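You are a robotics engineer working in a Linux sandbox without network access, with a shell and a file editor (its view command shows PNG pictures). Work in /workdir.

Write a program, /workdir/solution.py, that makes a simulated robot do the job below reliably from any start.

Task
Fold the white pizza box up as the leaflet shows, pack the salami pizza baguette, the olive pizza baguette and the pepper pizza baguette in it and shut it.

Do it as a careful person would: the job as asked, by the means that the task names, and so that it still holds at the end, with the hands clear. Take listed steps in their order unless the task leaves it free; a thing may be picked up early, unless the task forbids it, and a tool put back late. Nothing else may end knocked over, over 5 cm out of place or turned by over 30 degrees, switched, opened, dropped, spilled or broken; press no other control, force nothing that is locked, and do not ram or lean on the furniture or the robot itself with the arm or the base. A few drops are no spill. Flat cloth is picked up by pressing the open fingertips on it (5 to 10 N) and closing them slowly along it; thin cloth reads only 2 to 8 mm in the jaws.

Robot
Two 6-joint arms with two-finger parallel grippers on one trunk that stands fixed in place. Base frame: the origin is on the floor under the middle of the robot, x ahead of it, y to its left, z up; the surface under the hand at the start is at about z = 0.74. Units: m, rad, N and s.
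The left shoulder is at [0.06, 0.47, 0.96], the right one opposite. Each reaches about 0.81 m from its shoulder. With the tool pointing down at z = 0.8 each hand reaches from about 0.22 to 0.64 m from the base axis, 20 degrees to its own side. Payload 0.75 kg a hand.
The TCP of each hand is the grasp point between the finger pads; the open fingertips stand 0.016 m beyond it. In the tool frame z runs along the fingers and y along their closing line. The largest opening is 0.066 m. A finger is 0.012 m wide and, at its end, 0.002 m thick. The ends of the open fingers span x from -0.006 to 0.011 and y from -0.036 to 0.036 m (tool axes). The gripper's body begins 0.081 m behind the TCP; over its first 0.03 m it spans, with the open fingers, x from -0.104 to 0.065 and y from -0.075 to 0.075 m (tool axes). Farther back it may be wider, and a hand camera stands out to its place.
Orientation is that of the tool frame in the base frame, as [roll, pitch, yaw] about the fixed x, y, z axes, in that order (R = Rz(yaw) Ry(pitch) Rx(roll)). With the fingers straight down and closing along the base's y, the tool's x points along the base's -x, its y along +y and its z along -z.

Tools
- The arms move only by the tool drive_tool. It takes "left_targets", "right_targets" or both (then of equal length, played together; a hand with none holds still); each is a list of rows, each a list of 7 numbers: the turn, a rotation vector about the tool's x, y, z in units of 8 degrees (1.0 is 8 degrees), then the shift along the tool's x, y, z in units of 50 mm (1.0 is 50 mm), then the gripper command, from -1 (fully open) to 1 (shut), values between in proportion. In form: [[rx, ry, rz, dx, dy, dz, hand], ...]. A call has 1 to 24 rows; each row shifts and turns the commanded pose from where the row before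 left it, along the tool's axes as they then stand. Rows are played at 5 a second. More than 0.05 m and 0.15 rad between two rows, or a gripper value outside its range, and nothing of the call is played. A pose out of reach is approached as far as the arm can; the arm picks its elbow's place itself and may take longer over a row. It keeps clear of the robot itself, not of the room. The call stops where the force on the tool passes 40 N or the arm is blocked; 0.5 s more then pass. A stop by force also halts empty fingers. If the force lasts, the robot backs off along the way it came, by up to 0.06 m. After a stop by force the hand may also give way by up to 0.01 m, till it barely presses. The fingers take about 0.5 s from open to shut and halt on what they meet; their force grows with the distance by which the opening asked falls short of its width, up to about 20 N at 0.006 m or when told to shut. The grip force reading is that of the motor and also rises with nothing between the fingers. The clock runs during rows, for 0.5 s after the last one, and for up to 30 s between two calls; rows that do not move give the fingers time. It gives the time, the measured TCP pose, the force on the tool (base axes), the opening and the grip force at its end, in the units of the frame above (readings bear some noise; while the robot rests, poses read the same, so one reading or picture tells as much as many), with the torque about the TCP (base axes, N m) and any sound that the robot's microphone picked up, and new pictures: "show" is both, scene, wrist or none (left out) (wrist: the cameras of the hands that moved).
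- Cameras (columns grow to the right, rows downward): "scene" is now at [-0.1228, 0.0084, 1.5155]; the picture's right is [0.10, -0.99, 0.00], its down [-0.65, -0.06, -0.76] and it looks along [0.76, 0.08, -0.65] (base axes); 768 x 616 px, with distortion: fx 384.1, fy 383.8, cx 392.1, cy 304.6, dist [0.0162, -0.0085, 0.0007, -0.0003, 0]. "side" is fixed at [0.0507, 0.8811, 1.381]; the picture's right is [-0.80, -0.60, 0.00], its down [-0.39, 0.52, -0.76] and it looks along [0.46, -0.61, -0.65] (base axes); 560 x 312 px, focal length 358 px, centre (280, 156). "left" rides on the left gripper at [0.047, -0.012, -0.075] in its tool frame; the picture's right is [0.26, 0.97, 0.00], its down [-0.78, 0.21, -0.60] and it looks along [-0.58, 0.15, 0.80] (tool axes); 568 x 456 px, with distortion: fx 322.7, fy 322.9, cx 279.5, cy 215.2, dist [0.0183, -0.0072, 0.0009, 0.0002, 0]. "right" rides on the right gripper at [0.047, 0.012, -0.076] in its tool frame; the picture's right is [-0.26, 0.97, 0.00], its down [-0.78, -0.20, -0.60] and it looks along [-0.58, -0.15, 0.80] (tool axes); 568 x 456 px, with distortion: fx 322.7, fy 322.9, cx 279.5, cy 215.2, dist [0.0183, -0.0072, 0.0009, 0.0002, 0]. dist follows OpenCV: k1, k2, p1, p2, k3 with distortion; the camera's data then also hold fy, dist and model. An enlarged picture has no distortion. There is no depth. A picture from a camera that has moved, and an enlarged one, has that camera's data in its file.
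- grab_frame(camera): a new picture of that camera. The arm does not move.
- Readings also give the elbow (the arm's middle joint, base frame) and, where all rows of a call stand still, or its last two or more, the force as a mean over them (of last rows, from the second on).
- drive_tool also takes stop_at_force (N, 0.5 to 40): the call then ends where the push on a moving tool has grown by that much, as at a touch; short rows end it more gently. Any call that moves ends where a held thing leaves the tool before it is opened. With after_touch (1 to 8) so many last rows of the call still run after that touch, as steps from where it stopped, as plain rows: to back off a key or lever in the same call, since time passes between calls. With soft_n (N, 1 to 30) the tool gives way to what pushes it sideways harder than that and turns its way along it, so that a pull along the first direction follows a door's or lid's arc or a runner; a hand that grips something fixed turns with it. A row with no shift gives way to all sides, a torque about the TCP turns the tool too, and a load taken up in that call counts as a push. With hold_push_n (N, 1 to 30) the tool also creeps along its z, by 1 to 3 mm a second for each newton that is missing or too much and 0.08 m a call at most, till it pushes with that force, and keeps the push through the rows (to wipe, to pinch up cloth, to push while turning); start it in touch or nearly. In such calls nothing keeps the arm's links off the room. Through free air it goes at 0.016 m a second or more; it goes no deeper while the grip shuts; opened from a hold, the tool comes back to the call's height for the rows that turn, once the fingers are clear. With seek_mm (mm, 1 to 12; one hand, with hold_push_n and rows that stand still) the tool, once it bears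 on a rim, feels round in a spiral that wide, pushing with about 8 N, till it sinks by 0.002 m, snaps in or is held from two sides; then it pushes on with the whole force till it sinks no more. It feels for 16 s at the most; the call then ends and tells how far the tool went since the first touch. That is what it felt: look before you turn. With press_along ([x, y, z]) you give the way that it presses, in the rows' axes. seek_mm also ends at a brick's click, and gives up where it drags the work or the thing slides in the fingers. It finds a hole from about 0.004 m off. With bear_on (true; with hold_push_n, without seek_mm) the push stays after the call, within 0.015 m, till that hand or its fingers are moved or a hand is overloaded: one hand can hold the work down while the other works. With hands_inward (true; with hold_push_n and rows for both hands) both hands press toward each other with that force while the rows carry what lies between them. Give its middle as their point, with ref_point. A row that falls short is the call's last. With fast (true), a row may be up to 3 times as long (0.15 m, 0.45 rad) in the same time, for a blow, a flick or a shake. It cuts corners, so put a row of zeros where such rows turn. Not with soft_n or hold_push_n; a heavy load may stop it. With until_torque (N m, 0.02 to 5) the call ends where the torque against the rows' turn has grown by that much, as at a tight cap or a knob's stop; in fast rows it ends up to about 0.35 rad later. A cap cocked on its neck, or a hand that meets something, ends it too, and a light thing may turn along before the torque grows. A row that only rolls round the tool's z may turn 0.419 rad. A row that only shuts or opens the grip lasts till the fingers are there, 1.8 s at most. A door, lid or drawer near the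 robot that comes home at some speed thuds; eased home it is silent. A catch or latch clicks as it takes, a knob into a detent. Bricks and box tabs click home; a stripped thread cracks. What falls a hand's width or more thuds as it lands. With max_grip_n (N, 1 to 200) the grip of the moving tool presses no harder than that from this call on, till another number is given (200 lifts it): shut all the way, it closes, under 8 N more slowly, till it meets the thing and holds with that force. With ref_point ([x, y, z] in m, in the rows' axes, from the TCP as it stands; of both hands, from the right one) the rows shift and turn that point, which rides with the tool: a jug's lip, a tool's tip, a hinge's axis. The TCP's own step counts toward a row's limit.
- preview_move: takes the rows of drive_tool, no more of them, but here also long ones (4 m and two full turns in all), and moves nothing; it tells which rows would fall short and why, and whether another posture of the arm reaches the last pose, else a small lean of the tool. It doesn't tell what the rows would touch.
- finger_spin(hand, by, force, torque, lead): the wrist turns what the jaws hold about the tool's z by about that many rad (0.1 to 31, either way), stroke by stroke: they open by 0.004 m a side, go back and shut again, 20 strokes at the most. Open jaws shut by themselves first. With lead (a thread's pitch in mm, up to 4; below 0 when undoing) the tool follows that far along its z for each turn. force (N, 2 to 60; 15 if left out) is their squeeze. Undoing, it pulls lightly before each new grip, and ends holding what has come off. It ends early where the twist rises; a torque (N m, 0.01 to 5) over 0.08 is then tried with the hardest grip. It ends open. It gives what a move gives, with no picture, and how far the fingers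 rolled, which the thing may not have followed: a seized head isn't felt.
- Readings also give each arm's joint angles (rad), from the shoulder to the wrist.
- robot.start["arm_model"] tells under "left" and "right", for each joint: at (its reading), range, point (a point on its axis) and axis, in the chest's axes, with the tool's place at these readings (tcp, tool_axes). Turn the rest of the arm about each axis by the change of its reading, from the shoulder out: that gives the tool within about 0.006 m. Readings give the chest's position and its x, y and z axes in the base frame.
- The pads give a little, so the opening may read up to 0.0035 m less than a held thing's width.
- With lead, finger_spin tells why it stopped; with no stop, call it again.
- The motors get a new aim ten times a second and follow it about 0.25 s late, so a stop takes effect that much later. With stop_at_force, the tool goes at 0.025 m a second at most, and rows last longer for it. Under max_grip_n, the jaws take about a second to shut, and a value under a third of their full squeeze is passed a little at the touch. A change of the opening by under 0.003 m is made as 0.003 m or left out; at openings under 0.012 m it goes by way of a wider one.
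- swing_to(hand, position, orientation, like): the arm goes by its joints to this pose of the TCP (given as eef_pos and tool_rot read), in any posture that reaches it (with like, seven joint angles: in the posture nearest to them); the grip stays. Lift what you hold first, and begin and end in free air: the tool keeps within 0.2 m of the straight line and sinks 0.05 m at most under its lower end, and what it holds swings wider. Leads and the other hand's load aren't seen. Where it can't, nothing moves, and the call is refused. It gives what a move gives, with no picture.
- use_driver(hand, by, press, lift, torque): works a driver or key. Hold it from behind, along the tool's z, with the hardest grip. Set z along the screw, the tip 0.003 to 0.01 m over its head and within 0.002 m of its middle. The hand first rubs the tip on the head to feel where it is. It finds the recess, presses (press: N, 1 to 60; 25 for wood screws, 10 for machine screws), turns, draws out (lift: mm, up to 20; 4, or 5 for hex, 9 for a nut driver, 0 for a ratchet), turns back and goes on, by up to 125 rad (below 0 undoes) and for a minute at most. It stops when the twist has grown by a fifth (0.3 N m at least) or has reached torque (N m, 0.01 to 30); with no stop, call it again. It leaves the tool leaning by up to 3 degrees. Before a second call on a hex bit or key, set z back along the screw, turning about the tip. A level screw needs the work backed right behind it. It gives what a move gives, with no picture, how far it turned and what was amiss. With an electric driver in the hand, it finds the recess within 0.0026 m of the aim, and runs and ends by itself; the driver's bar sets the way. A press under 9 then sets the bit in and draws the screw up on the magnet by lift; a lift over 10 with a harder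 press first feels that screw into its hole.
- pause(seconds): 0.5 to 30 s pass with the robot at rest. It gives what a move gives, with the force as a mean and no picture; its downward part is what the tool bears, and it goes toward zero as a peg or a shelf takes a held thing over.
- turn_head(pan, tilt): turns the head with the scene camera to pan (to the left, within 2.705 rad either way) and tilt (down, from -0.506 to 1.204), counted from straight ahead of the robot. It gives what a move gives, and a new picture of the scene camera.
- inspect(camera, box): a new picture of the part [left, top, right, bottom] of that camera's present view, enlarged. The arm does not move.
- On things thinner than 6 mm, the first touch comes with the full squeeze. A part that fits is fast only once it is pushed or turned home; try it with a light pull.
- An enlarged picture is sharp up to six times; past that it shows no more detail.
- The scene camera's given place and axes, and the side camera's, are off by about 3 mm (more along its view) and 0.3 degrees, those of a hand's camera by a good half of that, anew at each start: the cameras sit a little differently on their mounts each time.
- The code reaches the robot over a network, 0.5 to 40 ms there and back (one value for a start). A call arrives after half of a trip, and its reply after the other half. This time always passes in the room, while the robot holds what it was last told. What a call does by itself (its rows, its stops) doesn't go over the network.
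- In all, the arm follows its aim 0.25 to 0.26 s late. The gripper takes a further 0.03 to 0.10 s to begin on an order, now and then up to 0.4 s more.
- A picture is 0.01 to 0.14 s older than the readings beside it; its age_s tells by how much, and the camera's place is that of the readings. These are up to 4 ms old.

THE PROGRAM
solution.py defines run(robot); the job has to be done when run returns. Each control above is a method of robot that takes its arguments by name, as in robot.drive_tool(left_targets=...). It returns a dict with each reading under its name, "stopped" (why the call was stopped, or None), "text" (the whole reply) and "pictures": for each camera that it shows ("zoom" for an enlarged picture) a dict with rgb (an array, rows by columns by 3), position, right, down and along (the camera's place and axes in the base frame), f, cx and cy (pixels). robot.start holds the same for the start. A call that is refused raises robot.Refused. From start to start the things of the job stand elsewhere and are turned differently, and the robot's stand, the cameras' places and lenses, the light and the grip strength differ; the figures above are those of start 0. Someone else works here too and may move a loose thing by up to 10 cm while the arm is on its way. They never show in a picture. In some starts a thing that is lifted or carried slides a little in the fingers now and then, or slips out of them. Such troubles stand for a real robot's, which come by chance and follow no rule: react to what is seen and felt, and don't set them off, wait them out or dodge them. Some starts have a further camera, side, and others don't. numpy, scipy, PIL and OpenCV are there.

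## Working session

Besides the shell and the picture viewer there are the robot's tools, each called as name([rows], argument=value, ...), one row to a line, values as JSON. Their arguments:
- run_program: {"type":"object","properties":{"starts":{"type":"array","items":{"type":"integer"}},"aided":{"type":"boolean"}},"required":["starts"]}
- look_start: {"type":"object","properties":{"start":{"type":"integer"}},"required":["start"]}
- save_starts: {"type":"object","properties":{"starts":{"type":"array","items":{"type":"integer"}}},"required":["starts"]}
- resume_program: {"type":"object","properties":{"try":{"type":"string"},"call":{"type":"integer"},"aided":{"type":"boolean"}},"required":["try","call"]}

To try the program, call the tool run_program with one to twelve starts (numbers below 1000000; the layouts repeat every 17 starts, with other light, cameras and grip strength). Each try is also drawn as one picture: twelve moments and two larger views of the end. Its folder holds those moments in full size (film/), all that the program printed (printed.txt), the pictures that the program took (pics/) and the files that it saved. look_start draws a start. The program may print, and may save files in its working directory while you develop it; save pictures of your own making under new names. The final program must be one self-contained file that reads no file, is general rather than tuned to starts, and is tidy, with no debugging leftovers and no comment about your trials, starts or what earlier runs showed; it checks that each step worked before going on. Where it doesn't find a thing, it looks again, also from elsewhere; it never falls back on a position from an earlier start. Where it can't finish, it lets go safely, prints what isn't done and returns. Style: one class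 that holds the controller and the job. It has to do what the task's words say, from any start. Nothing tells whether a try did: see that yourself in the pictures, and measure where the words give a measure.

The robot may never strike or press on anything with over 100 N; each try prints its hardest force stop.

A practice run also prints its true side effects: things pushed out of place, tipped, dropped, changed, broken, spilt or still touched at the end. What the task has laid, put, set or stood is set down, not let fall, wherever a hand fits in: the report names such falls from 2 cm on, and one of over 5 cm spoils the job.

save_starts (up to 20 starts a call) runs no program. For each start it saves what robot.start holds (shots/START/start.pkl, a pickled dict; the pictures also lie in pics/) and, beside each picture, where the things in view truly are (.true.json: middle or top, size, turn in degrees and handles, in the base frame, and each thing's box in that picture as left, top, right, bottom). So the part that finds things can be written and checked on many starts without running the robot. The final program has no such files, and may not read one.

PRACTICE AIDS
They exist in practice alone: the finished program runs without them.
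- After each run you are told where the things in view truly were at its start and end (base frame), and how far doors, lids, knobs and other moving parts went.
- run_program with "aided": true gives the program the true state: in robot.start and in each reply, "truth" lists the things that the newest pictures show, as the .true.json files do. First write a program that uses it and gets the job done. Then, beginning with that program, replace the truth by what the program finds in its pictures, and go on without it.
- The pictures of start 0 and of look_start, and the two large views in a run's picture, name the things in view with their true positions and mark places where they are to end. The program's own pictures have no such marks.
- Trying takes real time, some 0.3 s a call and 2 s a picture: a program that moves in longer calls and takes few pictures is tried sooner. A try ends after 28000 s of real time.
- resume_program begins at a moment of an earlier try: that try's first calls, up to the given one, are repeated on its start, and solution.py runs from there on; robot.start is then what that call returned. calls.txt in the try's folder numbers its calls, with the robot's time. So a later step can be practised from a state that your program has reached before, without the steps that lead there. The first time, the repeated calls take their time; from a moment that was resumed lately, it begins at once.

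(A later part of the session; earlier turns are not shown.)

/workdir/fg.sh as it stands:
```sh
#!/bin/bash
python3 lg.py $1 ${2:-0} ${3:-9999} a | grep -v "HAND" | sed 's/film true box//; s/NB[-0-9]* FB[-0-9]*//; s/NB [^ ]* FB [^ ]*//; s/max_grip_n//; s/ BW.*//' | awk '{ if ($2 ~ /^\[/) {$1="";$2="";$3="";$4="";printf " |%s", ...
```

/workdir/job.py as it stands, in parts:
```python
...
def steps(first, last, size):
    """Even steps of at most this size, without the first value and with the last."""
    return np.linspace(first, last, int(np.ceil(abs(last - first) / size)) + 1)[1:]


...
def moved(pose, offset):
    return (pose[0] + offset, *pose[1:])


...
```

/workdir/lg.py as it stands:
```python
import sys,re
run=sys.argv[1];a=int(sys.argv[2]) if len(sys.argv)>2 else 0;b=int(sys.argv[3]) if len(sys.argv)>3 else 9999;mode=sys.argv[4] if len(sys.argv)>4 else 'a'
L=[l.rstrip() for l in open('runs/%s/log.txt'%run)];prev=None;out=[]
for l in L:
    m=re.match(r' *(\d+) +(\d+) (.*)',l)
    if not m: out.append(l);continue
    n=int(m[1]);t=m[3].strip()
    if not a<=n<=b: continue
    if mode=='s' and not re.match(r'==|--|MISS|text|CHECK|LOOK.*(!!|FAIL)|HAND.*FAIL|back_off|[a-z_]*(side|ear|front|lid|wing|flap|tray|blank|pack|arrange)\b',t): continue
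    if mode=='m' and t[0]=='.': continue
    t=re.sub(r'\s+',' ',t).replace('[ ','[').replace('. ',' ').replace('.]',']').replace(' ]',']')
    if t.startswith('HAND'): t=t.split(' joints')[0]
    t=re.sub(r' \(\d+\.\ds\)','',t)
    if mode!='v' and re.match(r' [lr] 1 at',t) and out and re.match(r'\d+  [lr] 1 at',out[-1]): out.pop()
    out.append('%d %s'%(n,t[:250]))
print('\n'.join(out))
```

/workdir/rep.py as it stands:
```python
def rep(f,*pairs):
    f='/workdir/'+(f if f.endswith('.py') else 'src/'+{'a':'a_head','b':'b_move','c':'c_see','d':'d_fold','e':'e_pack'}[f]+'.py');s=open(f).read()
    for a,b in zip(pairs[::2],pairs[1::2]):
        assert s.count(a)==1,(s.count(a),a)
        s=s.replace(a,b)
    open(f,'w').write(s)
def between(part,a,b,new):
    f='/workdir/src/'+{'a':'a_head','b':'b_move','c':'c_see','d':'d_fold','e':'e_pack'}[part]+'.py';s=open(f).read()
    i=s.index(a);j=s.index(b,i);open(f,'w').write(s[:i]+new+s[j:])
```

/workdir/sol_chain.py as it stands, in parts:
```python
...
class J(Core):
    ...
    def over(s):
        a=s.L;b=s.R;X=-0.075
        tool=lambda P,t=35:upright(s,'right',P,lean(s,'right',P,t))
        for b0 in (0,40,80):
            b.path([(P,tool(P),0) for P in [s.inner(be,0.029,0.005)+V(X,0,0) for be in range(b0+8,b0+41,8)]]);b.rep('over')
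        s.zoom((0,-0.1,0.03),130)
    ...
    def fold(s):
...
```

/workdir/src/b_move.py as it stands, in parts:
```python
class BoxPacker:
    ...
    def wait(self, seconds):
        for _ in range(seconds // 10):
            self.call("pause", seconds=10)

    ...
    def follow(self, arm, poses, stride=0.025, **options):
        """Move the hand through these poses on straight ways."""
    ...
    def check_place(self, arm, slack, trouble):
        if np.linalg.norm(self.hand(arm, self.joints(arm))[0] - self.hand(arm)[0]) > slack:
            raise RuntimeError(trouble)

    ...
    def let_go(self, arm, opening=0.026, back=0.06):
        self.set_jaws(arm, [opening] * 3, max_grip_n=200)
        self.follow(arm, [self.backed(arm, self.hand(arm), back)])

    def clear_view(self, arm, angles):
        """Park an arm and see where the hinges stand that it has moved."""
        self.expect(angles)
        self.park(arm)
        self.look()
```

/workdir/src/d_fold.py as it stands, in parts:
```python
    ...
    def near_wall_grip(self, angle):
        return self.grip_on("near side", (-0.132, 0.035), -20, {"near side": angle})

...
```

resume_program(try="067_start50", call=262, aided=true)

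```text
start 50: the program ran to its end; ended at 830 s after 87 calls; force stops 0; side effects: pizza carton front is still touched; pizza carton inner is still touched; picture: runs/073_start50/film.png
truly, at the start (base frame, m): white pizza box middle [0.447, 0.169, 0.741], turned -2.0 degrees; salami pizza baguette middle [0.464, -0.155, 0.754], turned -95.0 degrees; white pizza box inside top [0.447, 0.171, 0.743], turned -2.0 degrees; olive pizza baguette middle [0.543, -0.168, 0.754], turned -97.0 degrees; pepper pizza baguette middle [0.622, -0.181, 0.754], turned -99.0 degrees; white pizza box left side middle [0.316, 0.172, 0.741], turned to 0.0 degrees (shut 90.0, open 0.0); white pizza box left front ear middle [0.312, 0.04, 0.741], turned to -0.0 degrees (shut 90.0, open 0.0); white pizza box left back ear middle [0.32, 0.303, 0.741], turned to 0.0 degrees (shut 90.0, open 0.0); white pizza box front wall middle [0.443, 0.038, 0.741], turned to -0.0 degrees (shut 90.0, open 0.0); white pizza box wall top middle [0.443, 0.01, 0.741], turned to -0.0 degrees (shut 90.0, open 0.0); white pizza box back wall middle [0.451, 0.3, 0.741], turned to -0.0 degrees (shut 90.0, open 0.0); white pizza box inner wall middle [0.442, -0.018, 0.741], turned to 0.0 degrees (shut 90.0, open 0.0); white pizza box right side middle [0.578, 0.165, 0.741], turned to 0.0 degrees (shut 90.0, open 0.0); white pizza box right front ear middle [0.574, 0.033, 0.741], turned to -0.0 degrees (shut 90.0, open 0.0); white pizza box left lid wing middle [0.333, 0.433, 0.741], turned to 0.0 degrees (shut 90.0, open 0.0); baking tray middle [0.543, -0.168, 0.746], turned -97.0 degrees
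truly, at the end (base frame, m): white pizza box middle [0.415, 0.205, 0.742], turned -6.0 degrees; salami pizza baguette middle [0.464, -0.155, 0.754], turned -95.0 degrees; white pizza box inside top [0.415, 0.207, 0.743], turned -6.0 degrees; olive pizza baguette middle [0.543, -0.168, 0.754], turned -97.0 degrees; pepper pizza baguette middle [0.622, -0.181, 0.754], turned -99.0 degrees; white pizza box left front ear middle [0.327, 0.111, 0.768], turned to 90.0 degrees (shut 90.0, open 0.0); white pizza box front wall middle [0.404, 0.1, 0.767], turned to 90.5 degrees (shut 90.0, open 0.0); white pizza box inner wall middle [0.405, 0.106, 0.77], turned to 119.3 degrees (shut 90.0, open 0.0); white pizza box wall top middle [0.405, 0.103, 0.793], turned to 59.7 degrees (shut 90.0, open 0.0); white pizza box right side middle [0.522, 0.194, 0.767], turned to 87.9 degrees (shut 90.0, open 0.0); white pizza box left side middle [0.308, 0.217, 0.767], turned to 87.9 degrees (shut 90.0, open 0.0); white pizza box right back ear middle [0.506, 0.303, 0.767], turned to 83.8 degrees (shut 90.0, open 0.0); white pizza box left back ear middle [0.347, 0.319, 0.767], turned to 83.6 degrees (shut 90.0, open 0.0); white pizza box back wall middle [0.429, 0.336, 0.742], turned to 0.8 degrees (shut 90.0, open 0.0); baking tray middle [0.543, -0.168, 0.746], turned -97.0 degrees; white pizza box lid middle [0.442, 0.461, 0.742], turned to -0.7 degrees (shut 90.0, open 0.0)
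truly, parts that move: white pizza box left side turns from 90 (shut) to 0 (open) degrees: 0 at the start, 0 to 90.1 on the way, 87.9 at the end; white pizza box left front ear turns from 90 (shut) to 0 (open) degrees: -0 at the start, -0 to 114.3 on the way, 90 at the end; white pizza box left back ear turns from 90 (shut) to 0 (open) degrees: 0 at the start, 0 to 83.7 on the way, 83.6 at the end; white pizza box front wall turns from 90 (shut) to 0 (open) degrees: -0 at the start, -0 to 91.4 on the way, 90.5 at the end; white pizza box wall top turns from 90 (shut) to 0 (open) degrees: -0 at the start, -0.1 to 60.2 on the way, 59.7 at the end; white pizza box back wall turns from 90 (shut) to 0 (open) degrees: -0 at the start, -0 to 2.8 on the way, 0.8 at the end; white pizza box inner wall turns from 90 (shut) to 0 (open) degrees: 0 at the start, 0 to 121.7 on the way, 119.3 at the end; white pizza box right side turns from 90 (shut) to 0 (open) degrees: 0 at the start, 0 to 87.9 on the way, 87.9 at the end
{'near': 90, 'wait': 0, 'w136': 0, 'rocks': (-10, -10, -10), 'size': 8}
dev stop at call 349
```

resume_program(try="067_start50", call=262, aided=true)

```text
start 50: the program ran to its end; ended at 841 s after 66 calls; force stops 0; side effects: pizza carton front is still touched; pizza carton roll is still touched; pizza carton inner is still touched; picture: runs/074_start50/film.png
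truly, at the start (base frame, m): white pizza box middle [0.447, 0.169, 0.741], turned -2.0 degrees; salami pizza baguette middle [0.464, -0.155, 0.754], turned -95.0 degrees; white pizza box inside top [0.447, 0.171, 0.743], turned -2.0 degrees; olive pizza baguette middle [0.543, -0.168, 0.754], turned -97.0 degrees; pepper pizza baguette middle [0.622, -0.181, 0.754], turned -99.0 degrees; white pizza box left side middle [0.316, 0.172, 0.741], turned to 0.0 degrees (shut 90.0, open 0.0); white pizza box left front ear middle [0.312, 0.04, 0.741], turned to -0.0 degrees (shut 90.0, open 0.0); white pizza box left back ear middle [0.32, 0.303, 0.741], turned to 0.0 degrees (shut 90.0, open 0.0); white pizza box front wall middle [0.443, 0.038, 0.741], turned to -0.0 degrees (shut 90.0, open 0.0); white pizza box wall top middle [0.443, 0.01, 0.741], turned to -0.0 degrees (shut 90.0, open 0.0); white pizza box back wall middle [0.451, 0.3, 0.741], turned to -0.0 degrees (shut 90.0, open 0.0); white pizza box inner wall middle [0.442, -0.018, 0.741], turned to 0.0 degrees (shut 90.0, open 0.0); white pizza box right side middle [0.578, 0.165, 0.741], turned to 0.0 degrees (shut 90.0, open 0.0); white pizza box right front ear middle [0.574, 0.033, 0.741], turned to -0.0 degrees (shut 90.0, open 0.0); white pizza box left lid wing middle [0.333, 0.433, 0.741], turned to 0.0 degrees (shut 90.0, open 0.0); baking tray middle [0.543, -0.168, 0.746], turned -97.0 degrees
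truly, at the end (base frame, m): white pizza box middle [0.415, 0.201, 0.741], turned -1.0 degrees; salami pizza baguette middle [0.464, -0.155, 0.754], turned -95.0 degrees; white pizza box inside top [0.415, 0.203, 0.743], turned -1.0 degrees; olive pizza baguette middle [0.543, -0.168, 0.754], turned -97.0 degrees; pepper pizza baguette middle [0.622, -0.181, 0.754], turned -99.0 degrees; white pizza box left front ear middle [0.336, 0.099, 0.767], turned to 89.6 degrees (shut 90.0, open 0.0); white pizza box front wall middle [0.414, 0.095, 0.766], turned to 90.0 degrees (shut 90.0, open 0.0); white pizza box inner wall middle [0.414, 0.101, 0.768], turned to 100.2 degrees (shut 90.0, open 0.0); white pizza box wall top middle [0.414, 0.098, 0.791], turned to 80.3 degrees (shut 90.0, open 0.0); white pizza box right side middle [0.522, 0.2, 0.766], turned to 88.8 degrees (shut 90.0, open 0.0); white pizza box left side middle [0.308, 0.203, 0.766], turned to 88.8 degrees (shut 90.0, open 0.0); white pizza box right back ear middle [0.496, 0.307, 0.767], turned to 83.8 degrees (shut 90.0, open 0.0); white pizza box left back ear middle [0.337, 0.308, 0.767], turned to 83.6 degrees (shut 90.0, open 0.0); white pizza box back wall middle [0.417, 0.333, 0.742], turned to 0.7 degrees (shut 90.0, open 0.0); baking tray middle [0.543, -0.168, 0.746], turned -97.0 degrees; box leaflet middle [0.825, 0.167, 0.873], turned -90.0 degrees
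truly, parts that move: white pizza box left side turns from 90 (shut) to 0 (open) degrees: 0 at the start, 0 to 92.1 on the way, 88.8 at the end; white pizza box left front ear turns from 90 (shut) to 0 (open) degrees: -0 at the start, -0 to 94 on the way, 89.6 at the end; white pizza box left back ear turns from 90 (shut) to 0 (open) degrees: 0 at the start, 0 to 83.7 on the way, 83.6 at the end; white pizza box front wall turns from 90 (shut) to 0 (open) degrees: -0 at the start, -1.2 to 90.8 on the way, 90 at the end; white pizza box wall top turns from 90 (shut) to 0 (open) degrees: -0 at the start, -0.1 to 97.3 on the way, 80.3 at the end; white pizza box back wall turns from 90 (shut) to 0 (open) degrees: -0 at the start, -0 to 1.4 on the way, 0.7 at the end; white pizza box inner wall turns from 90 (shut) to 0 (open) degrees: 0 at the start, 0 to 110.4 on the way, 100.2 at the end; white pizza box right side turns from 90 (shut) to 0 (open) degrees: 0 at the start, 0 to 90.1 on the way, 88.8 at the end
{'near': 99, 'wait': 30, 'w136': 20, 'rocks': (-10, -10, -10, -10), 'size': 4}
dev stop at call 328
```

```bash
cd /workdir; ./fg.sh 073_start50 283 | grep '|\|heard\|grip\|open'; echo; ./fg.sh 074_start50 283 | grep '|\|heard'
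```

```text
286 r 19 at [-63.8 -69.7 60.6] off [6.2 4.1 19.1] 1.8° w 0.0/0 F [-4 -12 14] | NS90 FS82 NF114 FF98 FW91.4 WT41.7 IW51.1
292 LOOK ok 0.92 box [406 195] 1.8 err [1.3 -2.4] -0.3 |NS 86/85 FS 83/84 NF 90/92 FF 90/89 FW 85/87 WT 90/45!! IW 25/77!!
294 LOOK ok 0.94 box [406 194] 1.8 err [1.7 -2.5] -0.2 |NS 86/86 FS 83/84 NF 90/91 FF 90/89 FW 85/87 WT 90/45!! IW 25/80!!
302 r 3 at [-86.4 -126.7 81.4] off [-1.4 -1.7 -3.6] 0.4° w 5.8/6 F [4 12 -5] | NS84 FS84 NF89 FF89 FW86.5 WT37.5 IW83.7
304 l 0 at [45.3 -91.8 22.4] off [0 0 0] 0.0° w 42.2/43 F [-6 5 1] | NS84 FS84 NF89 FF89 FW88.6 WT32.1 IW103.2
305 l 4 at [45.3 -91.8 22.4] off [0 0 0] 0.0° w 42.2/43 F [-6 5 1] | NS84 FS84 NF89 FF89 FW88.6 WT32.1 IW103.2
307 l 2 at [46.3 -93.9 19.9] off [1.3 -1.6 4.9] 0.6° w 36.2/35 F [-9 8 10] | NS85 FS85 NF90 FF90 FW89.0 WT35.2 IW108.6
309 l 0 at [48.1 -100.3 14.5] off [0 0 0] 0.0° w 27.1/27 F [-5 4 1] | NS87 FS87 NF90 FF90 FW89.3 WT44.8 IW111.4
310 l 5 at [48.1 -100.3 14.5] off [0 0 0] 0.0° w 27.1/27 F [-5 4 1] | NS87 FS87 NF90 FF90 FW89.3 WT44.8 IW111.4
312 l 6 at [46.3 -102.2 12.6] off [1.3 0.3 2.6] 0.4° w 8.4/0 F [-11 11 9] | NS88 FS88 NF90 FF90 FW90.6 WT57.6 IW121.7
314 l 5 at [44.9 -103.6 16.4] off [-0.1 -1 -1.6] 0.3° w 8.2/0 F [4 -4 -5] | NS88 FS88 NF90 FF90 FW90.6 WT58.3 IW121.1
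320 r 6 at [-65.7 -101.5 37.2] off [0.8 -0.2 -0.1] 0.3° w 5.0/6 F [-1 -11 7] | NS88 FS88 NF90 FF90 FW90.5 WT59.3 IW120.1
321 grip 8
322 l 8 at [46.5 -101 20] off [1.5 1.6 2] 0.9° w 9.6/0 F [-3 6 -5] | NS88 FS88 NF90 FF90 FW90.5 WT59.5 IW119.9
323 grip 5
324 l 8 at [46.6 -101 20.8] off [1.6 1.6 2.8] 0.5° w 9.8/0 F [-3 4 -4] | NS88 FS88 NF90 FF90 FW90.5 WT59.6 IW119.8
325 grip 3
326 l 8 at [46 -102.3 21.3] off [1 0.2 3.3] 0.4° w 10.3/0 F [5 -2 -3] | NS88 FS88 NF90 FF90 FW90.5 WT59.7 IW119.6
330 l 2 at [46.9 -103.7 24.8] off [1.9 -1.2 6.8] 0.7° w 10.6/0 F [3 -1 -3] | NS88 FS88 NF90 FF90 FW90.5 WT59.9 IW119.6
331 open 0.013
332 l 6 at [46.4 -105 25.3] off [1.4 -2.5 7.3] 0.7° w 16.8/13 F [-1 1 -2] | NS88 FS88 NF90 FF90 FW90.2 WT51.9 IW119.2
333 open 0.018
334 l 6 at [46.6 -105.3 25.7] off [1.6 -2.8 7.8] 0.7° w 16.8/18 F [-0 1 -2] | NS88 FS88 NF90 FF90 FW90.2 WT51.9 IW119.2
335 open 0
336 l 6 at [46.8 -105.5 26.1] off [1.8 -2.9 8.2] 0.8° w 15.4/0 F [2 -1 0] | NS88 FS88 NF90 FF90 FW90.4 WT52.4 IW120.9
338 l 6 at [44.7 -102.4 15.2] off [-0.3 -2 3.6] 0.8° w 14.9/0 F [8 -8 -1] | NS88 FS88 NF90 FF90 FW90.5 WT58.2 IW120.4
340 l 5 at [46 -99.6 11.9] off [1 1 -1.5] 0.5° w 10.8/0 F [-9 10 4] | NS88 FS88 NF90 FF90 FW90.5 WT58.4 IW120.1
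342 l 5 at [46.2 -99.5 11.1] off [1.2 3.2 -1] 1.0° w 13.2/0 F [10 -8 -2] | NS88 FS88 NF90 FF90 FW90.5 WT60.0 IW119.4
344 l 5 at [45.5 -99.6 8.9] off [0.5 1.8 -4.4] 0.6° w 11.0/0 F [-10 12 3] | NS88 FS88 NF90 FF90 FW90.5 WT59.6 IW119.3
346 l 5 at [46.1 -100.8 11.3] off [1.1 1.7 -0.7] 1.0° w 13.4/0 F [11 -8 -2] | NS88 FS88 NF90 FF90 FW90.5 WT60.2 IW119.2
348 l 5 at [44.5 -99.7 8.7] off [-0.5 1.6 -4.6] 0.4° w 11.0/0 F [-11 11 2] | NS88 FS88 NF90 FF90 FW90.5 WT59.7 IW119.3

285 r 34 at [-68.1 -67.6 55.7] off [1.9 6.2 14.1] 1.7° w 0.0/0 F [-5 -6 9] | NS92 FS86 NF93 FF97 FW90.2 WT68.3 IW30.3
294 LOOK ok 0.80 box [411 189] 2.2 err [1.4 -2.5] -0.4 |NS 90/89 FS 87/88 NF 90/92 FF 90/89 FW 85/86 WT 86/82 IW 24/36!!
297 LOOK ok 0.87 box [411 189] 2.1 err [1 -2.4] -0.4 |NS 90/89 FS 87/88 NF 90/92 FF 90/89 FW 85/86 WT 86/82 IW 24/36!!
304 r 3 at [-85.7 -124.3 82.2] off [-0.7 0.7 -2.8] 0.3° w 5.8/6 F [3 12 -5] | NS89 FS89 NF89 FF89 FW86.7 WT86.8 IW32.6
306 l 4 at [46.1 -93 24.1] off [1.1 -2.3 3.1] 0.5° w 43.2/43 F [-9 7 6] | NS90 FS90 NF90 FF90 FW88.0 WT96.4 IW37.0
310 l 2 at [47 -96.3 20.5] off [2 -4.1 5.4] 0.8° w 36.2/35 F [-5 5 6] | NS90 FS90 NF90 FF90 FW88.3 WT96.8 IW45.3
312 l 0 at [47.4 -99.2 14.6] off [0 0 0] 0.0° w 26.4/27 F [5 -3 2] | NS90 FS90 NF90 FF90 FW88.7 WT97.3 IW59.5
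313 l 5 at [47.4 -99.2 14.6] off [0 0 0] 0.0° w 26.4/27 F [5 -3 2] | NS90 FS90 NF90 FF90 FW88.7 WT97.3 IW59.5
315 l 6 at [47.3 -102.4 14.2] off [2.3 0.1 4.2] 0.5° w 8.4/0 F [-11 11 10] | NS88 FS88 NF90 FF90 FW90.3 WT70.0 IW110.2
317 l 5 at [45.6 -103.2 17.8] off [0.6 -0.7 -0.2] 0.4° w 8.2/0 F [0 1 -4] | NS88 FS88 NF90 FF90 FW90.1 WT69.7 IW110.4
323 r 6 at [-65.2 -92.6 59.5] off [1.2 8.3 22.3] 2.1° w 4.8/6 F [-4 -16 20] | NS88 FS88 NF90 FF90 FW90.5 WT71.0 IW109.2
325 text: None ['heard: click, click']
325 l 5 at [49.7 -97.2 13.7] off [4.7 6.7 1.4] 1.6° w 10.6/0 F [15 -8 1] | NS89 FS89 NF90 FF90 FW90.5 WT80.3 IW100.2
327 l 5 at [49.9 -95.4 12.7] off [4.9 7.3 -0.6] 1.1° w 8.9/0 F [-13 17 6] | NS89 FS89 NF90 FF90 FW90.0 WT80.3 IW100.2
```

```bash
cd /workdir; python3 - <<'EOF'
from rep import rep
rep('d','''        held = moved(self.near_wall_grip(92), (0, 0, -0.002))''','''        held = moved(self.near_wall_grip(99), (0, 0, -0.002))''',
'''steps(fold, 120, 8))])''','''steps(fold, 120, 4))])''',
'''                            for turn, lean in ((0, 25), (-30, 45))])
''','''                            for turn, lean in ((0, 25), (-30, 45))])
        self.wait(30)
''',
'''        """The left hand holds the near wall while the right one's fingers roll the front up and over."""''',
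'''        """The right hand's fingers roll the front up and over. The left one holds the near wall and
        leans it in, which keeps its ear below the fold."""''',
'''        self.check_place(left, 0.018, "the fingers have landed on the front wall")
''','''        self.check_place(left, 0.018, "the fingers have landed on the front wall")
        self.wait(20)
''',
'''        self.let_go(left, 0.04, 0.07)
        self.clear_view(left, {})

    def front_is_locked''','''        self.follow(left, [(vec(x, -0.116, 0.018), Ry(-pitch) @ DOWN, OPEN)], stride=0.003, may_stop=True)
        self.let_go(left, OPEN, 0.07)
        self.clear_view(left, {})

    def front_is_locked''')
EOF
grep -n "MISS\|== 5\|LOOK\|raise_front\|approach" runs/067_start60/log.txt | awk -F: '$1>0' | sed -n '/== 5/,$p' | cut -c1-190 | tail -32; cat src/e_pack.py | sed -n '/def plan/,$p'
```

```text
403: 379   984     LOOK ok 0.91 (0.3s) box [408. 234.] 2.1 err [2.  0.7] -0.0 |NS 81/81 FS 80/? NB 85/84 FB 85/84 NF 86/88 FF 85/85 
431: 404  1016    LOOK ok 0.89 (1.4s) box [411. 189.] 1.1 err [2.8 0.3] 0.0 |NS 83/84 FS 84/84 NB 84/84 FB 85/84 NF 90/90 FF 90/90 FW 85/87 WT 82/50!! IW 21/61!! 
432: 404  1016   approach left [ 45. -89.  70.] [ 45. -89. 105.]
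434: 407  1024    LOOK ok 0.92 (0.2s) box [411. 189.] 1.1 err [ 2.7 -0. ] 0.0 |NS 83/84 FS 84/84 NB 84/84 FB 84/84 NF 90/89 FF 87/89 FW 85/86 WT 82/50!! IW 21/66!! 
492: 463  1081  MISS the arm was stopped: stopped in row 5 (left hand): the held thing left the tool; the commanded pose is now the measured one < play < play < travel < park < clear_view < 
498: 469  1091    LOOK ok 0.91 (6.8s) box [460. 281.] 5.5 err [4.3 0.6] 0.5 |NS 78/? FS 82/? NB 86/84 FB 85/84 NF 90/? FF 87/? FW 49/? WT 53/? IW 49/? 
499: 470  1091    LOOK ok 0.88 (0.2s) box [459. 280.] 5.4 err [3.6 0.3] 0.4 |NS 80/? FS 81/? NB 85/84 FB 85/84 NF 90/? FF 87/? FW 48/? WT 51/? IW 54/? 
501: 470  1091   raise_front
503: 470  1091     approach left [-111.   35.   27.]
505: 472  1105      LOOK ok 0.86 (0.2s) box [459. 280.] 5.4 err [3.1 0.2] 0.0 |NS 80/80 FS 81/80 NB 85/84 FB 85/84 NF 90/87 FF 87/? FW 48/52 WT 51/35!! IW 54/70!! 
520: 485  1116    approach right [ -70. -147.   19.]
522: 489  1124     LOOK ok 0.86 (0.2s) box [407. 186.] 0.5 err [ 3.  -0.2] 0.0 |NS 80/80 FS 80/? NB 85/84 FB 84/84 NF 90/87 FF 87/86 FW 49/52 WT 52/35!! IW 53/70!! 
542: 506  1143    LOOK FAIL 0.65 (1.4s) box [402. 190.] 0.0 err [ -0.6 -24.4] 1.9 |NS 90/80!! FS 90/80!! NB 85/84 FB 84/84 NF 90/88 FF 90/86 FW 87/53!! WT 90/32!! IW 25/63!! unseen ['NF', 'F
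543: 507  1143    LOOK ok 0.68 (2.2s) box [407. 214.] -1.7 err [3.9 0. ] 0.2 |NS 61/80!! FS 82/80 NB 90/84 FB 85/84 NF 101/88!! FF 109/86!! FW 53/53 WT 78/32!! IW 13/63!! 
544: 507  1143  MISS the front wall has fallen back < raise_front < lock_front
550: 513  1159    LOOK ok 0.89 (6.6s) box [404. 221.] -3.1 err [2.7 0.1] -0.1 |NS 63/? FS 81/? NB 91/84 FB 85/? NF 100/? FF 104/? FW 50/? WT 51/? IW 42/? 
551: 514  1159    LOOK ok 0.85 (0.3s) box [403. 220.] -3.1 err [ 2.3 -0.3] -0.1 |NS 63/? FS 80/? NB 90/84 FB 84/? NF 100/? FF 103/? FW 50/? WT 49/? IW 47/? 
553: 514  1159   raise_front
555: 514  1159     approach left [-118.   35.   24.]
556: 514  1159  MISS the left arm finds no free way < travel < approach < take < raise_front < lock_front
559: 516  1167    LOOK ok 0.90 (6.6s) box [404. 221.] -3.1 err [ 2.5 -0. ] -0.1 |NS 63/? FS 81/? NB 91/84 FB 85/? NF 98/? FF 101/? FW 50/? WT 44/? IW 50/? 
560: 517  1167    LOOK ok 0.86 (0.2s) box [403. 220.] -3.1 err [ 2.2 -0.4] -0.1 |NS 63/? FS 80/? NB 90/84 FB 84/? NF 98/? FF 101/? FW 50/? WT 44/? IW 51/? 
562: 517  1167   raise_front
564: 517  1167     approach left [-118.   35.   24.]
565: 517  1167  MISS the left arm finds no free way < travel < approach < take < raise_front < lock_front
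568: 519  1175    LOOK ok 0.95 (6.7s) box [404. 221.] -3.1 err [2.6 0. ] -0.1 |NS 63/? FS 81/? NB 91/84 FB 85/? NF 98/? FF 100/? FW 50/? WT 43/? IW 51/? 
569: 520  1175    LOOK ok 0.86 (0.2s) box [403. 220.] -3.1 err [ 2.2 -0.4] -0.1 |NS 63/? FS 80/? NB 90/84 FB 84/? NF 98/? FF 100/? FW 50/? WT 44/? IW 52/? 
571: 520  1175   raise_front
573: 520  1175     approach left [-118.   35.   24.]
574: 520  1175  MISS the left arm finds no free way < travel < approach < take < raise_front < lock_front
577: 522  1183    LOOK ok 0.93 (6.9s) box [404. 221.] -3.1 err [ 2.5 -0.1] -0.1 |NS 63/? FS 81/? NB 91/84 FB 85/? NF 98/? FF 100/? FW 50/? WT 43/? IW 51/? 
578: 523  1183    LOOK ok 0.86 (0.2s) box [404. 220.] -3.1 err [ 2.3 -0.4] -0.1 |NS 63/? FS 80/? NB 90/84 FB 84/? NF 98/? FF 100/? FW 50/? WT 44/? IW 52/? 
    def plan(self):
        """What is to be done in order: its name, how to tell that it is done, and how to do it."""
        def stands(hinge, least):
            return lambda: self.angle(hinge) > least

        return [
            ("survey the table", lambda: self.surveyed, self.survey),
            ("raise the near side wall", stands("near side", 72), partial(self.raise_side, "near")),
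            ("raise the far side wall", stands("far side", 80), partial(self.raise_side, "far")),
            ("set the near side wall upright", stands("near side", 80), partial(self.raise_side, "near")),
            ("fold the ears in", lambda: not self.open_ears(), self.fold_ears),
            ("lock the front wall", self.front_is_locked, self.lock_front),
            ("raise the lid", lambda: self.lid_slope() > 45, self.raise_lid),
            ("fold the near wing in", stands("near wing", 81.5), partial(self.fold_wing, "near")),
            ("fold the far wing in", stands("far wing", 81.5), partial(self.fold_wing, "far")),
            ("fold the flap in", stands("flap", 74), self.fold_flap),
            ("let go of the box", lambda: not self.holds(self.right), self.release_box),
            *[(f"pack the {kind} baguette", partial(self.is_packed, kind), partial(self.pack, kind))
              for kind in SLOTS],
            ("put the tray back", lambda: np.linalg.norm(self.tray_moved) < 0.02,
             lambda: self.drag_tray(-self.tray_moved)),
            ("shut the lid", self.is_shut, self.shut_lid),
        ]

    def run(self):
        plan = self.plan()
        for number, step in enumerate(plan):
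            try:
                self.attempt(*step)
            except RuntimeError as failure:
                print(f"Stopped: {failure}. Not done: {', '.join(aim for aim, *_ in plan[number:])}.")
                return
        print("The box is folded, packed and shut.")


def run(robot):
    BoxPacker(robot).run()
```

```bash
cd /workdir; cat src/c_see.py | sed -n '1,262p'; sed -n '/def attempt/,/def plan/p;/def back_off/,/^$/p' src/e_pack.py | head -60
```

```text
    # ---- The box as the filter has it ----

    def box_frame(self, state=None):
        place = (self.state if state is None else state)[BOX]
        return place[:3], rotmat((0, 0, place[3]))

    def angles(self, state=None):
        return dict(zip(HINGE, np.degrees((self.state if state is None else state)[ANGLES])))

    def angle(self, hinge):
        return self.angles()[hinge]

    def to_room(self, point):
        origin, turn = self.box_frame()
        return origin + np.asarray(point) @ turn.T

    def to_box(self, point):
        origin, turn = self.box_frame()
        return (point - origin) @ turn

    def room_frames(self, state):
        """The turns and shifts of all panels, from the flat drawing to the room."""
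        origin, turn = self.box_frame(state)
        turns, shifts = map(np.array, zip(*panel_frames(self.angles(state)).values()))
        return turn @ turns, origin + shifts @ turn.T

    def card_points(self, without=()):
        turns, shifts = self.room_frames(self.state)
        points = np.einsum("nij,nj->ni", turns[CARD_PANEL], CARD_POINT) + shifts[CARD_PANEL]
        return points[~np.isin(CARD_PANEL, [NAMES.index(name) for name in without])]

    def forget(self, indices, doubt):
        self.doubt[indices, :] = self.doubt[:, indices] = 0
        self.doubt[indices, indices] = np.square(doubt)

    def expect(self, angles):
        """Note where hinges should stand now; the next look searches for them."""
        for hinge, angle in angles.items():
            self.state[HINGE[hinge]] = np.radians(angle)
        self.unseen.update(angles)

    # ---- Seeing ----

    def make_view(self, picture, arm=None):
        """A picture with its white balanced on the card, and what stuff it shows where."""
        rgb = cv2.GaussianBlur(picture["rgb"].astype("f4"), (0, 0), 0.7) + 4
        bright = rgb[rgb[..., 2] >= np.percentile(rgb[..., 2], 94)]
        rgb /= np.median(bright, 0)
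        red, green, blue = rgb.transpose(2, 0, 1)
        dark = cv2.morphologyEx((rgb.max(2) < 0.36).astype("u1"), cv2.MORPH_OPEN, disc(4))
        axes = np.array([picture["right"], picture["down"], picture["along"]]).T
        view = SimpleNamespace(
            picture=picture, arm=arm, rgb=rgb, level=np.log(blue), maps={},
            card=((red < 1.52 * blue) & (blue > 0.3)).astype("f4"),
            wood=((red > 1.5 * blue) & (red < 1.65 * green) & (red > 0.35)).astype("f4"),
            sauce=np.clip(np.log(red / green) / 0.6 - 0.6, 0, 1),
            hidden=cv2.dilate(dark, disc(2)).astype("f4"),
            place=np.array(picture["position"]), axes=Rotation.from_matrix(axes).as_matrix())
        if arm:
            view.q = self.joints(arm)
            point, tool = arm_frames(arm.name, view.q)[:2]
            view.place, view.axes = (view.place - point) @ tool, tool.T @ view.axes
        return view

    def camera(self, view, state):
        """The camera's true place and axes, and the twist of it that each state entry causes."""
        linear, angular = np.zeros((2, len(state), 3))
        if view.arm:
            mine = ARM[view.arm.name]
            q = view.q + state[mine[:6]] + state[JITTER]
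            point, tool, joint_axes, origins = arm_frames(view.arm.name, q)
            base, mount = state[mine[6:9]], mine[9:]
            place, axes = point + base + tool @ view.place, tool @ view.axes
            for joints in (mine[:6], JITTER):
                linear[joints], angular[joints] = np.cross(origins + base, joint_axes), joint_axes
            linear[mine[6:9]], mounts = np.eye(3), [mount]
        else:
            place, axes, mounts = view.place, view.axes, [HEAD, JITTER]
        for mount in mounts:
            place, axes = place + axes @ state[mount[:3]], axes @ rotmat(state[mount[3:]])
            linear[mount[:3]] = angular[mount[3:]] = axes.T
            linear[mount[3:]] = np.cross(place, axes.T)
        return place, axes, np.hstack([linear, angular])

    def visible_edges(self, view, state):
        """The rim points at which white card should end in the picture, and the way across."""
        camera = self.camera(view, state)
        turns, shifts = self.room_frames(state)
        point = np.einsum("nij,nj->ni", turns[RIM_PANEL], RIM_POINT) + shifts[RIM_PANEL]
        out, face = np.einsum("nij,nj->ni", turns[RIM_PANEL], RIM_OUT), turns[RIM_PANEL, :, 2]
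        ray = unit(point - camera[0])
        facing, cut_facing = -(face * ray).sum(1), -(out * ray).sum(1)
        face = face * np.sign(facing)[:, None]
        point = point + face * CARD / 2
        beyond = unit(out * np.abs(facing)[:, None] - face * cut_facing[:, None])
        rays = (np.vstack([point, point + 0.006 * beyond]) - camera[0]) @ turns
        eye = np.einsum("pi,pij->pj", camera[0] - shifts, turns)[:, None]
        share = -eye[..., 2] / (rays[..., 2] + 1e-12)
        met = (panel_at(eye + share[..., None] * rays) == np.arange(len(NAMES))[:, None]) & (share > 0)
        first, behind = np.split(np.where(met, share, 9).min(0), 2)
        depth = (point - camera[0]) @ camera[1][:, 2]
        shown = (depth > 0.03) & ((1 - first) * depth < 0.005) & ((1 - behind) * depth < 0.008)
        shown &= RIM_CUT & (cut_facing > 0.2) | (behind == 9) & (np.abs(facing) > 0.12)
        point, beyond, along = point[shown], beyond[shown], np.cross(out, face)[shown]
        pixel, ahead, past = (project(view.picture, camera, point + 1e-4 * d) for d in (0, along, beyond))
        across = unit(ahead - pixel)[:, ::-1] * (1, -1)
        across *= np.sign((across * (past - pixel)).sum(1))[:, None]
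        return SimpleNamespace(point=point, pixel=pixel, across=across, panel=RIM_PANEL[shown],
                               camera=camera, turns=turns, shifts=shifts)

    def evidence(self, view, pixel, across, slack):
        """For each edge point: 1 if the picture has such an edge within the slack, below 0 if not."""
        if slack not in view.maps:
            dx, dy = (cv2.Sobel(view.level, -1, *order, scale=1 / 8) for order in ((1, 0), (0, 1)))
            size, maps = np.hypot(dx, dy), []
            grid = np.dstack(np.meshgrid(*map(np.arange, size.shape[::-1]))).astype("f4")
            inner = grid + 2.5 * np.dstack([dx, dy]) / (size[..., None] + 1e-9)
            strength = np.clip(size / 0.06 - 0.4, 0, 1) * cv2.remap(view.card, inner, None, 0)
            for way in np.arange(16) * np.pi / 8:
                aligned = -(dx * np.cos(way) + dy * np.sin(way)) > 0.88 * size
                found = cv2.dilate(strength * aligned * (1 - view.hidden), disc(slack))
                found = cv2.GaussianBlur(found, (0, 0), 0.4 * slack)
                maps.append(np.pad(found - 0.45 * (1 - view.hidden), 1))
            view.maps[slack] = np.array(maps)
        maps = view.maps[slack]
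        way = np.round(np.arctan2(across[..., 1], across[..., 0]) * 8 / np.pi).astype(int) % 16
        cell = np.clip(pixel + 1.5, 0, (maps.shape[2] - 1, maps.shape[1] - 1)).astype(int)
        return maps[way, cell[..., 1], cell[..., 0]] / 0.55

    def likeliest(self, view, states, slack, costs=0):
        edges = (self.visible_edges(view, state) for state in states)
        scores = [self.evidence(view, e.pixel, e.across, slack).sum() for e in edges]
        return states[np.argmax(np.array(scores) - costs)]

    def search_place(self, view, state, reach, swing, size):
        """Slide and turn the whole box over a grid and return the state that suits best."""
        edges = self.visible_edges(view, state)
        thin = max(1, int(size / 0.003))
        points, across = edges.point[::thin] - state[BOX[:3]], edges.across[::thin]
        grid = np.r_[-reach, steps(-reach, reach, size)]
        slides = np.array(list(product(grid, grid, [0])))
        slack = max(2, round(0.6 * size * view.picture["f"]))
        best = -np.inf
        for yaw in np.r_[-swing, steps(-swing, swing, 220 * size)]:
            moved = state[BOX[:3]] + slides[:, None] + points @ Rz(yaw).T
            pixels = project(view.picture, edges.camera, moved)
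            scores = self.evidence(view, pixels, across @ Rz(-yaw)[:2, :2].T, slack).sum(1)
            if scores.max() > best:
                best, change = scores.max(), np.r_[slides[scores.argmax()], np.radians(yaw)]
        state = state.copy()
        state[BOX] += change
        return state

    def search_angles(self, view, state, expected):
        """Swing each freshly moved hinge through its range, also with its child held level."""
        if self.unseen.issuperset(FRONT):
            curls = [list(front_angles(*curl).values()) for curl in product(range(30, 91, 6), range(60, 181, 30))]
            states = np.tile(state, (len(curls) + 1, 1))
            states[1:, [HINGE[hinge] for hinge in FRONT]] = np.radians(curls)
            state = self.likeliest(view, states, 3, 3 * np.abs(states - expected)[:, ANGLES].sum(1))
        hinges = [hinge for hinge in HINGE if hinge in self.unseen]
        pairs = [(PANELS[hinge][0], hinge) for hinge in hinges[::-1] if PANELS[hinge][0] in hinges]
        for hinge, child in [(hinge, None) for hinge in hinges] + pairs * 2:
            for first, second in [(hinge, child)] + [(child, None)] * bool(child):
                size = 1.5 if "lid" in carried_by(first) and not second else 4
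                options = np.radians(np.arange(-3, 125, size))
                states = np.tile(state, (len(options), 1))
                states[:, HINGE[first]] = options
                if second:
                    states[:, HINGE[second]] += state[HINGE[first]] - options
                away = np.abs(states - expected)[:, ANGLES].sum(1)
                state = self.likeliest(view, np.vstack([state, states]), 3,
                                       np.r_[np.abs(state - expected)[ANGLES].sum(), away] * 3)
        return state

    def refine(self, view, state, prior, radii):
        """Pull the edges onto the picture's. Returns the state, its doubt and the share that fits."""
        sure = np.linalg.inv(self.doubt)
        for radius in radii:
            edges = self.visible_edges(view, state)
            offsets = np.arange(-radius - 3, radius + 3.1, 0.5)
            pixels = edges.pixel[:, None] + edges.across[:, None] * offsets[:, None]
            level, free = sample(view.level, pixels), sample(view.hidden, pixels, 1) < 0.5
            drop = (level[:, 4:-8] - level[:, 8:-4]) * (sample(view.card, pixels[:, :-12]) > 0.5)
            drop *= free[:, :-12] & free[:, 12:]
            peak = (np.minimum(drop, 0.2 + 0.2 * drop) * (1 - 0.4 * (offsets[6:-6] / radius)**2)).argmax(1)
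            light = np.exp(level)
            fall = np.maximum(light[:, :-1] - light[:, 1:], 0)**2
            fall *= np.abs(offsets[1:] - 0.25 - offsets[6 + peak, None]) < 2.5
            miss = fall @ (offsets[1:] - 0.25) / (fall.sum(1) + 1e-12)
            found = drop[np.arange(len(peak)), peak] > 0.09
            weight = found / (1 + (miss / max(0.8, radius / 3))**2)**2
            jacobian = self.edge_jacobian(view, state, edges, edges.pixel, edges.across)
            total = sure + jacobian.T @ (jacobian * weight[:, None])
            state = state + np.linalg.solve(total, jacobian.T @ (weight * miss) - sure @ (state - prior))
        fits = (found & (np.abs(miss) < 1.5))[free.all(1)]
        return state, np.linalg.inv(total), fits.sum() / max(len(fits), 40)

    def edge_jacobian(self, view, state, edges, pixel, across):
        """How many pixels each edge point moves across its edge with each entry of the state."""
        place, axes, camera_twists = edges.camera
        seen = (edges.point - place) @ axes
        slope = np.c_[across, -(across * seen[:, :2]).sum(1) / seen[:, 2]]
        slope = slope @ axes.T * view.picture["f"] / seen[:, 2:]
        lever = np.c_[slope, np.cross(edges.point, slope)]
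        jacobian = -lever @ camera_twists.T
        jacobian[:, BOX[:3]] = slope
        jacobian[:, BOX[3]] = np.cross(edges.point - state[BOX[:3]], slope)[:, 2]
        for number, (_, pivot, axis, _) in list(enumerate(PANELS.values()))[1:]:
            axis = edges.turns[number] @ vec(*axis, 0)
            pivot = edges.turns[number] @ vec(*pivot, 0) + edges.shifts[number]
            moved = lever @ np.r_[np.cross(pivot, axis), axis]
            jacobian[:, ANGLES[number - 1]] = moved * CARRIES[edges.panel, number - 1]
        return jacobian

    def fit_box(self, view, reach, least):
        """Find the box and its hinges in a view of the scene camera. Returns whether it fits."""
        self.state[JITTER] = 0
        self.forget(JITTER, [0.0003] * 3 + [0.0002] * 3)
        self.forget(BOX[[0, 1, 3]], (0.02, 0.02, 0.1))
        loose = {name for hinge in self.unseen for name in carried_by(hinge)}
        loose = np.array([hinge in loose for hinge in HINGE])
        self.forget(ANGLES, np.where(loose, 0.2, 0.05))
        state = self.state.copy()
        state[ANGLES] = np.where(loose, state[ANGLES], self.resting)
        if reach > 0.03:
            state = self.search_place(view, state, reach, 36, max(0.008, reach / 24))
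        state = self.search_place(view, state, 0.021, 6, 0.003)
        starts = [state] + [self.search_angles(view, state, self.state)] * bool(self.unseen)
        fits = [self.refine(view, start, start, (9, 6, 4, 3, 2, 2)) for start in starts]
        state, doubt, share = fits[-1] if fits[-1][2] > fits[0][2] + 0.015 else fits[0]
        least *= 0.7 if self.lid_slope() > 150 else 1
        if share > least:
            self.state, self.doubt, self.unseen = state, doubt, set()
            self.resting = np.where(loose | (doubt[ANGLES, ANGLES] < 0.02**2), state[ANGLES], self.resting)
        return share > least

    def fit_hand(self, view):
        """Learn an arm's errors from how its camera sees the box. Returns whether it fits."""
        self.state[JITTER] = 0
        self.forget(JITTER, np.radians([0.06, 0.08, 0.08, 0.25, 0.25, 0.25]))
        spread = np.linalg.cholesky(self.doubt + 1e-14 * np.eye(len(self.state)))
        state = self.state
        for count, scale, slack in ((300, 1, 14), (100, 0.4, 8)):
            guesses = state + scale * self.random.standard_normal((count, len(state))) @ spread.T
            state = self.likeliest(view, np.vstack([state, guesses]), slack)
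        state, doubt, share = self.refine(view, state, self.state, (18, 12, 8, 5, 3, 2, 2))
        if share > 0.7:
            self.state, self.doubt = state, doubt
        return share > 0.7

    def zoom_on(self, points, margin):
        """An enlarged view from the scene camera that holds these points of the room."""
        scene = self.scene
        camera = np.array(scene["position"]), np.array([scene["right"], scene["down"], scene["along"]]).T
        corners = margin * np.array(list(product((-1, 1), (-1, 1), [0])))
        pixels = project(scene, camera, (points[:, None] + corners).reshape(-1, 3))
        box = np.clip([pixels.min(0), pixels.max(0)], 0, scene["rgb"].shape[1::-1]).astype(int)
        reply = self.call("inspect", camera="scene", box=box.ravel().tolist())
        return self.make_view(reply["pictures"]["zoom"])

    def hand_view(self, arm):
    def back_off(self):
        """Let go of everything, park the arms and look at the box anew."""
        for arm in self.arms:
            if np.abs(arm.aim - PARKED).max() > 0.1:
                with suppress(RuntimeError):
                    self.withdraw(arm)
        self.unseen.update(HINGE)
        for arm in self.arms:
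            self.park(arm)
        self.find_box()

    def attempt(self, aim, done, step):
        """Repeat a step until a look shows it done, backing off whenever it misses."""
        for _ in range(TRIES):
            if done():
                return
            try:
                step()
            except RuntimeError as miss:
                print(f"Trying to {aim}: {miss}.")
                self.back_off()
        if not done():
            raise RuntimeError(f"could not {aim}")

    def plan(self):
```

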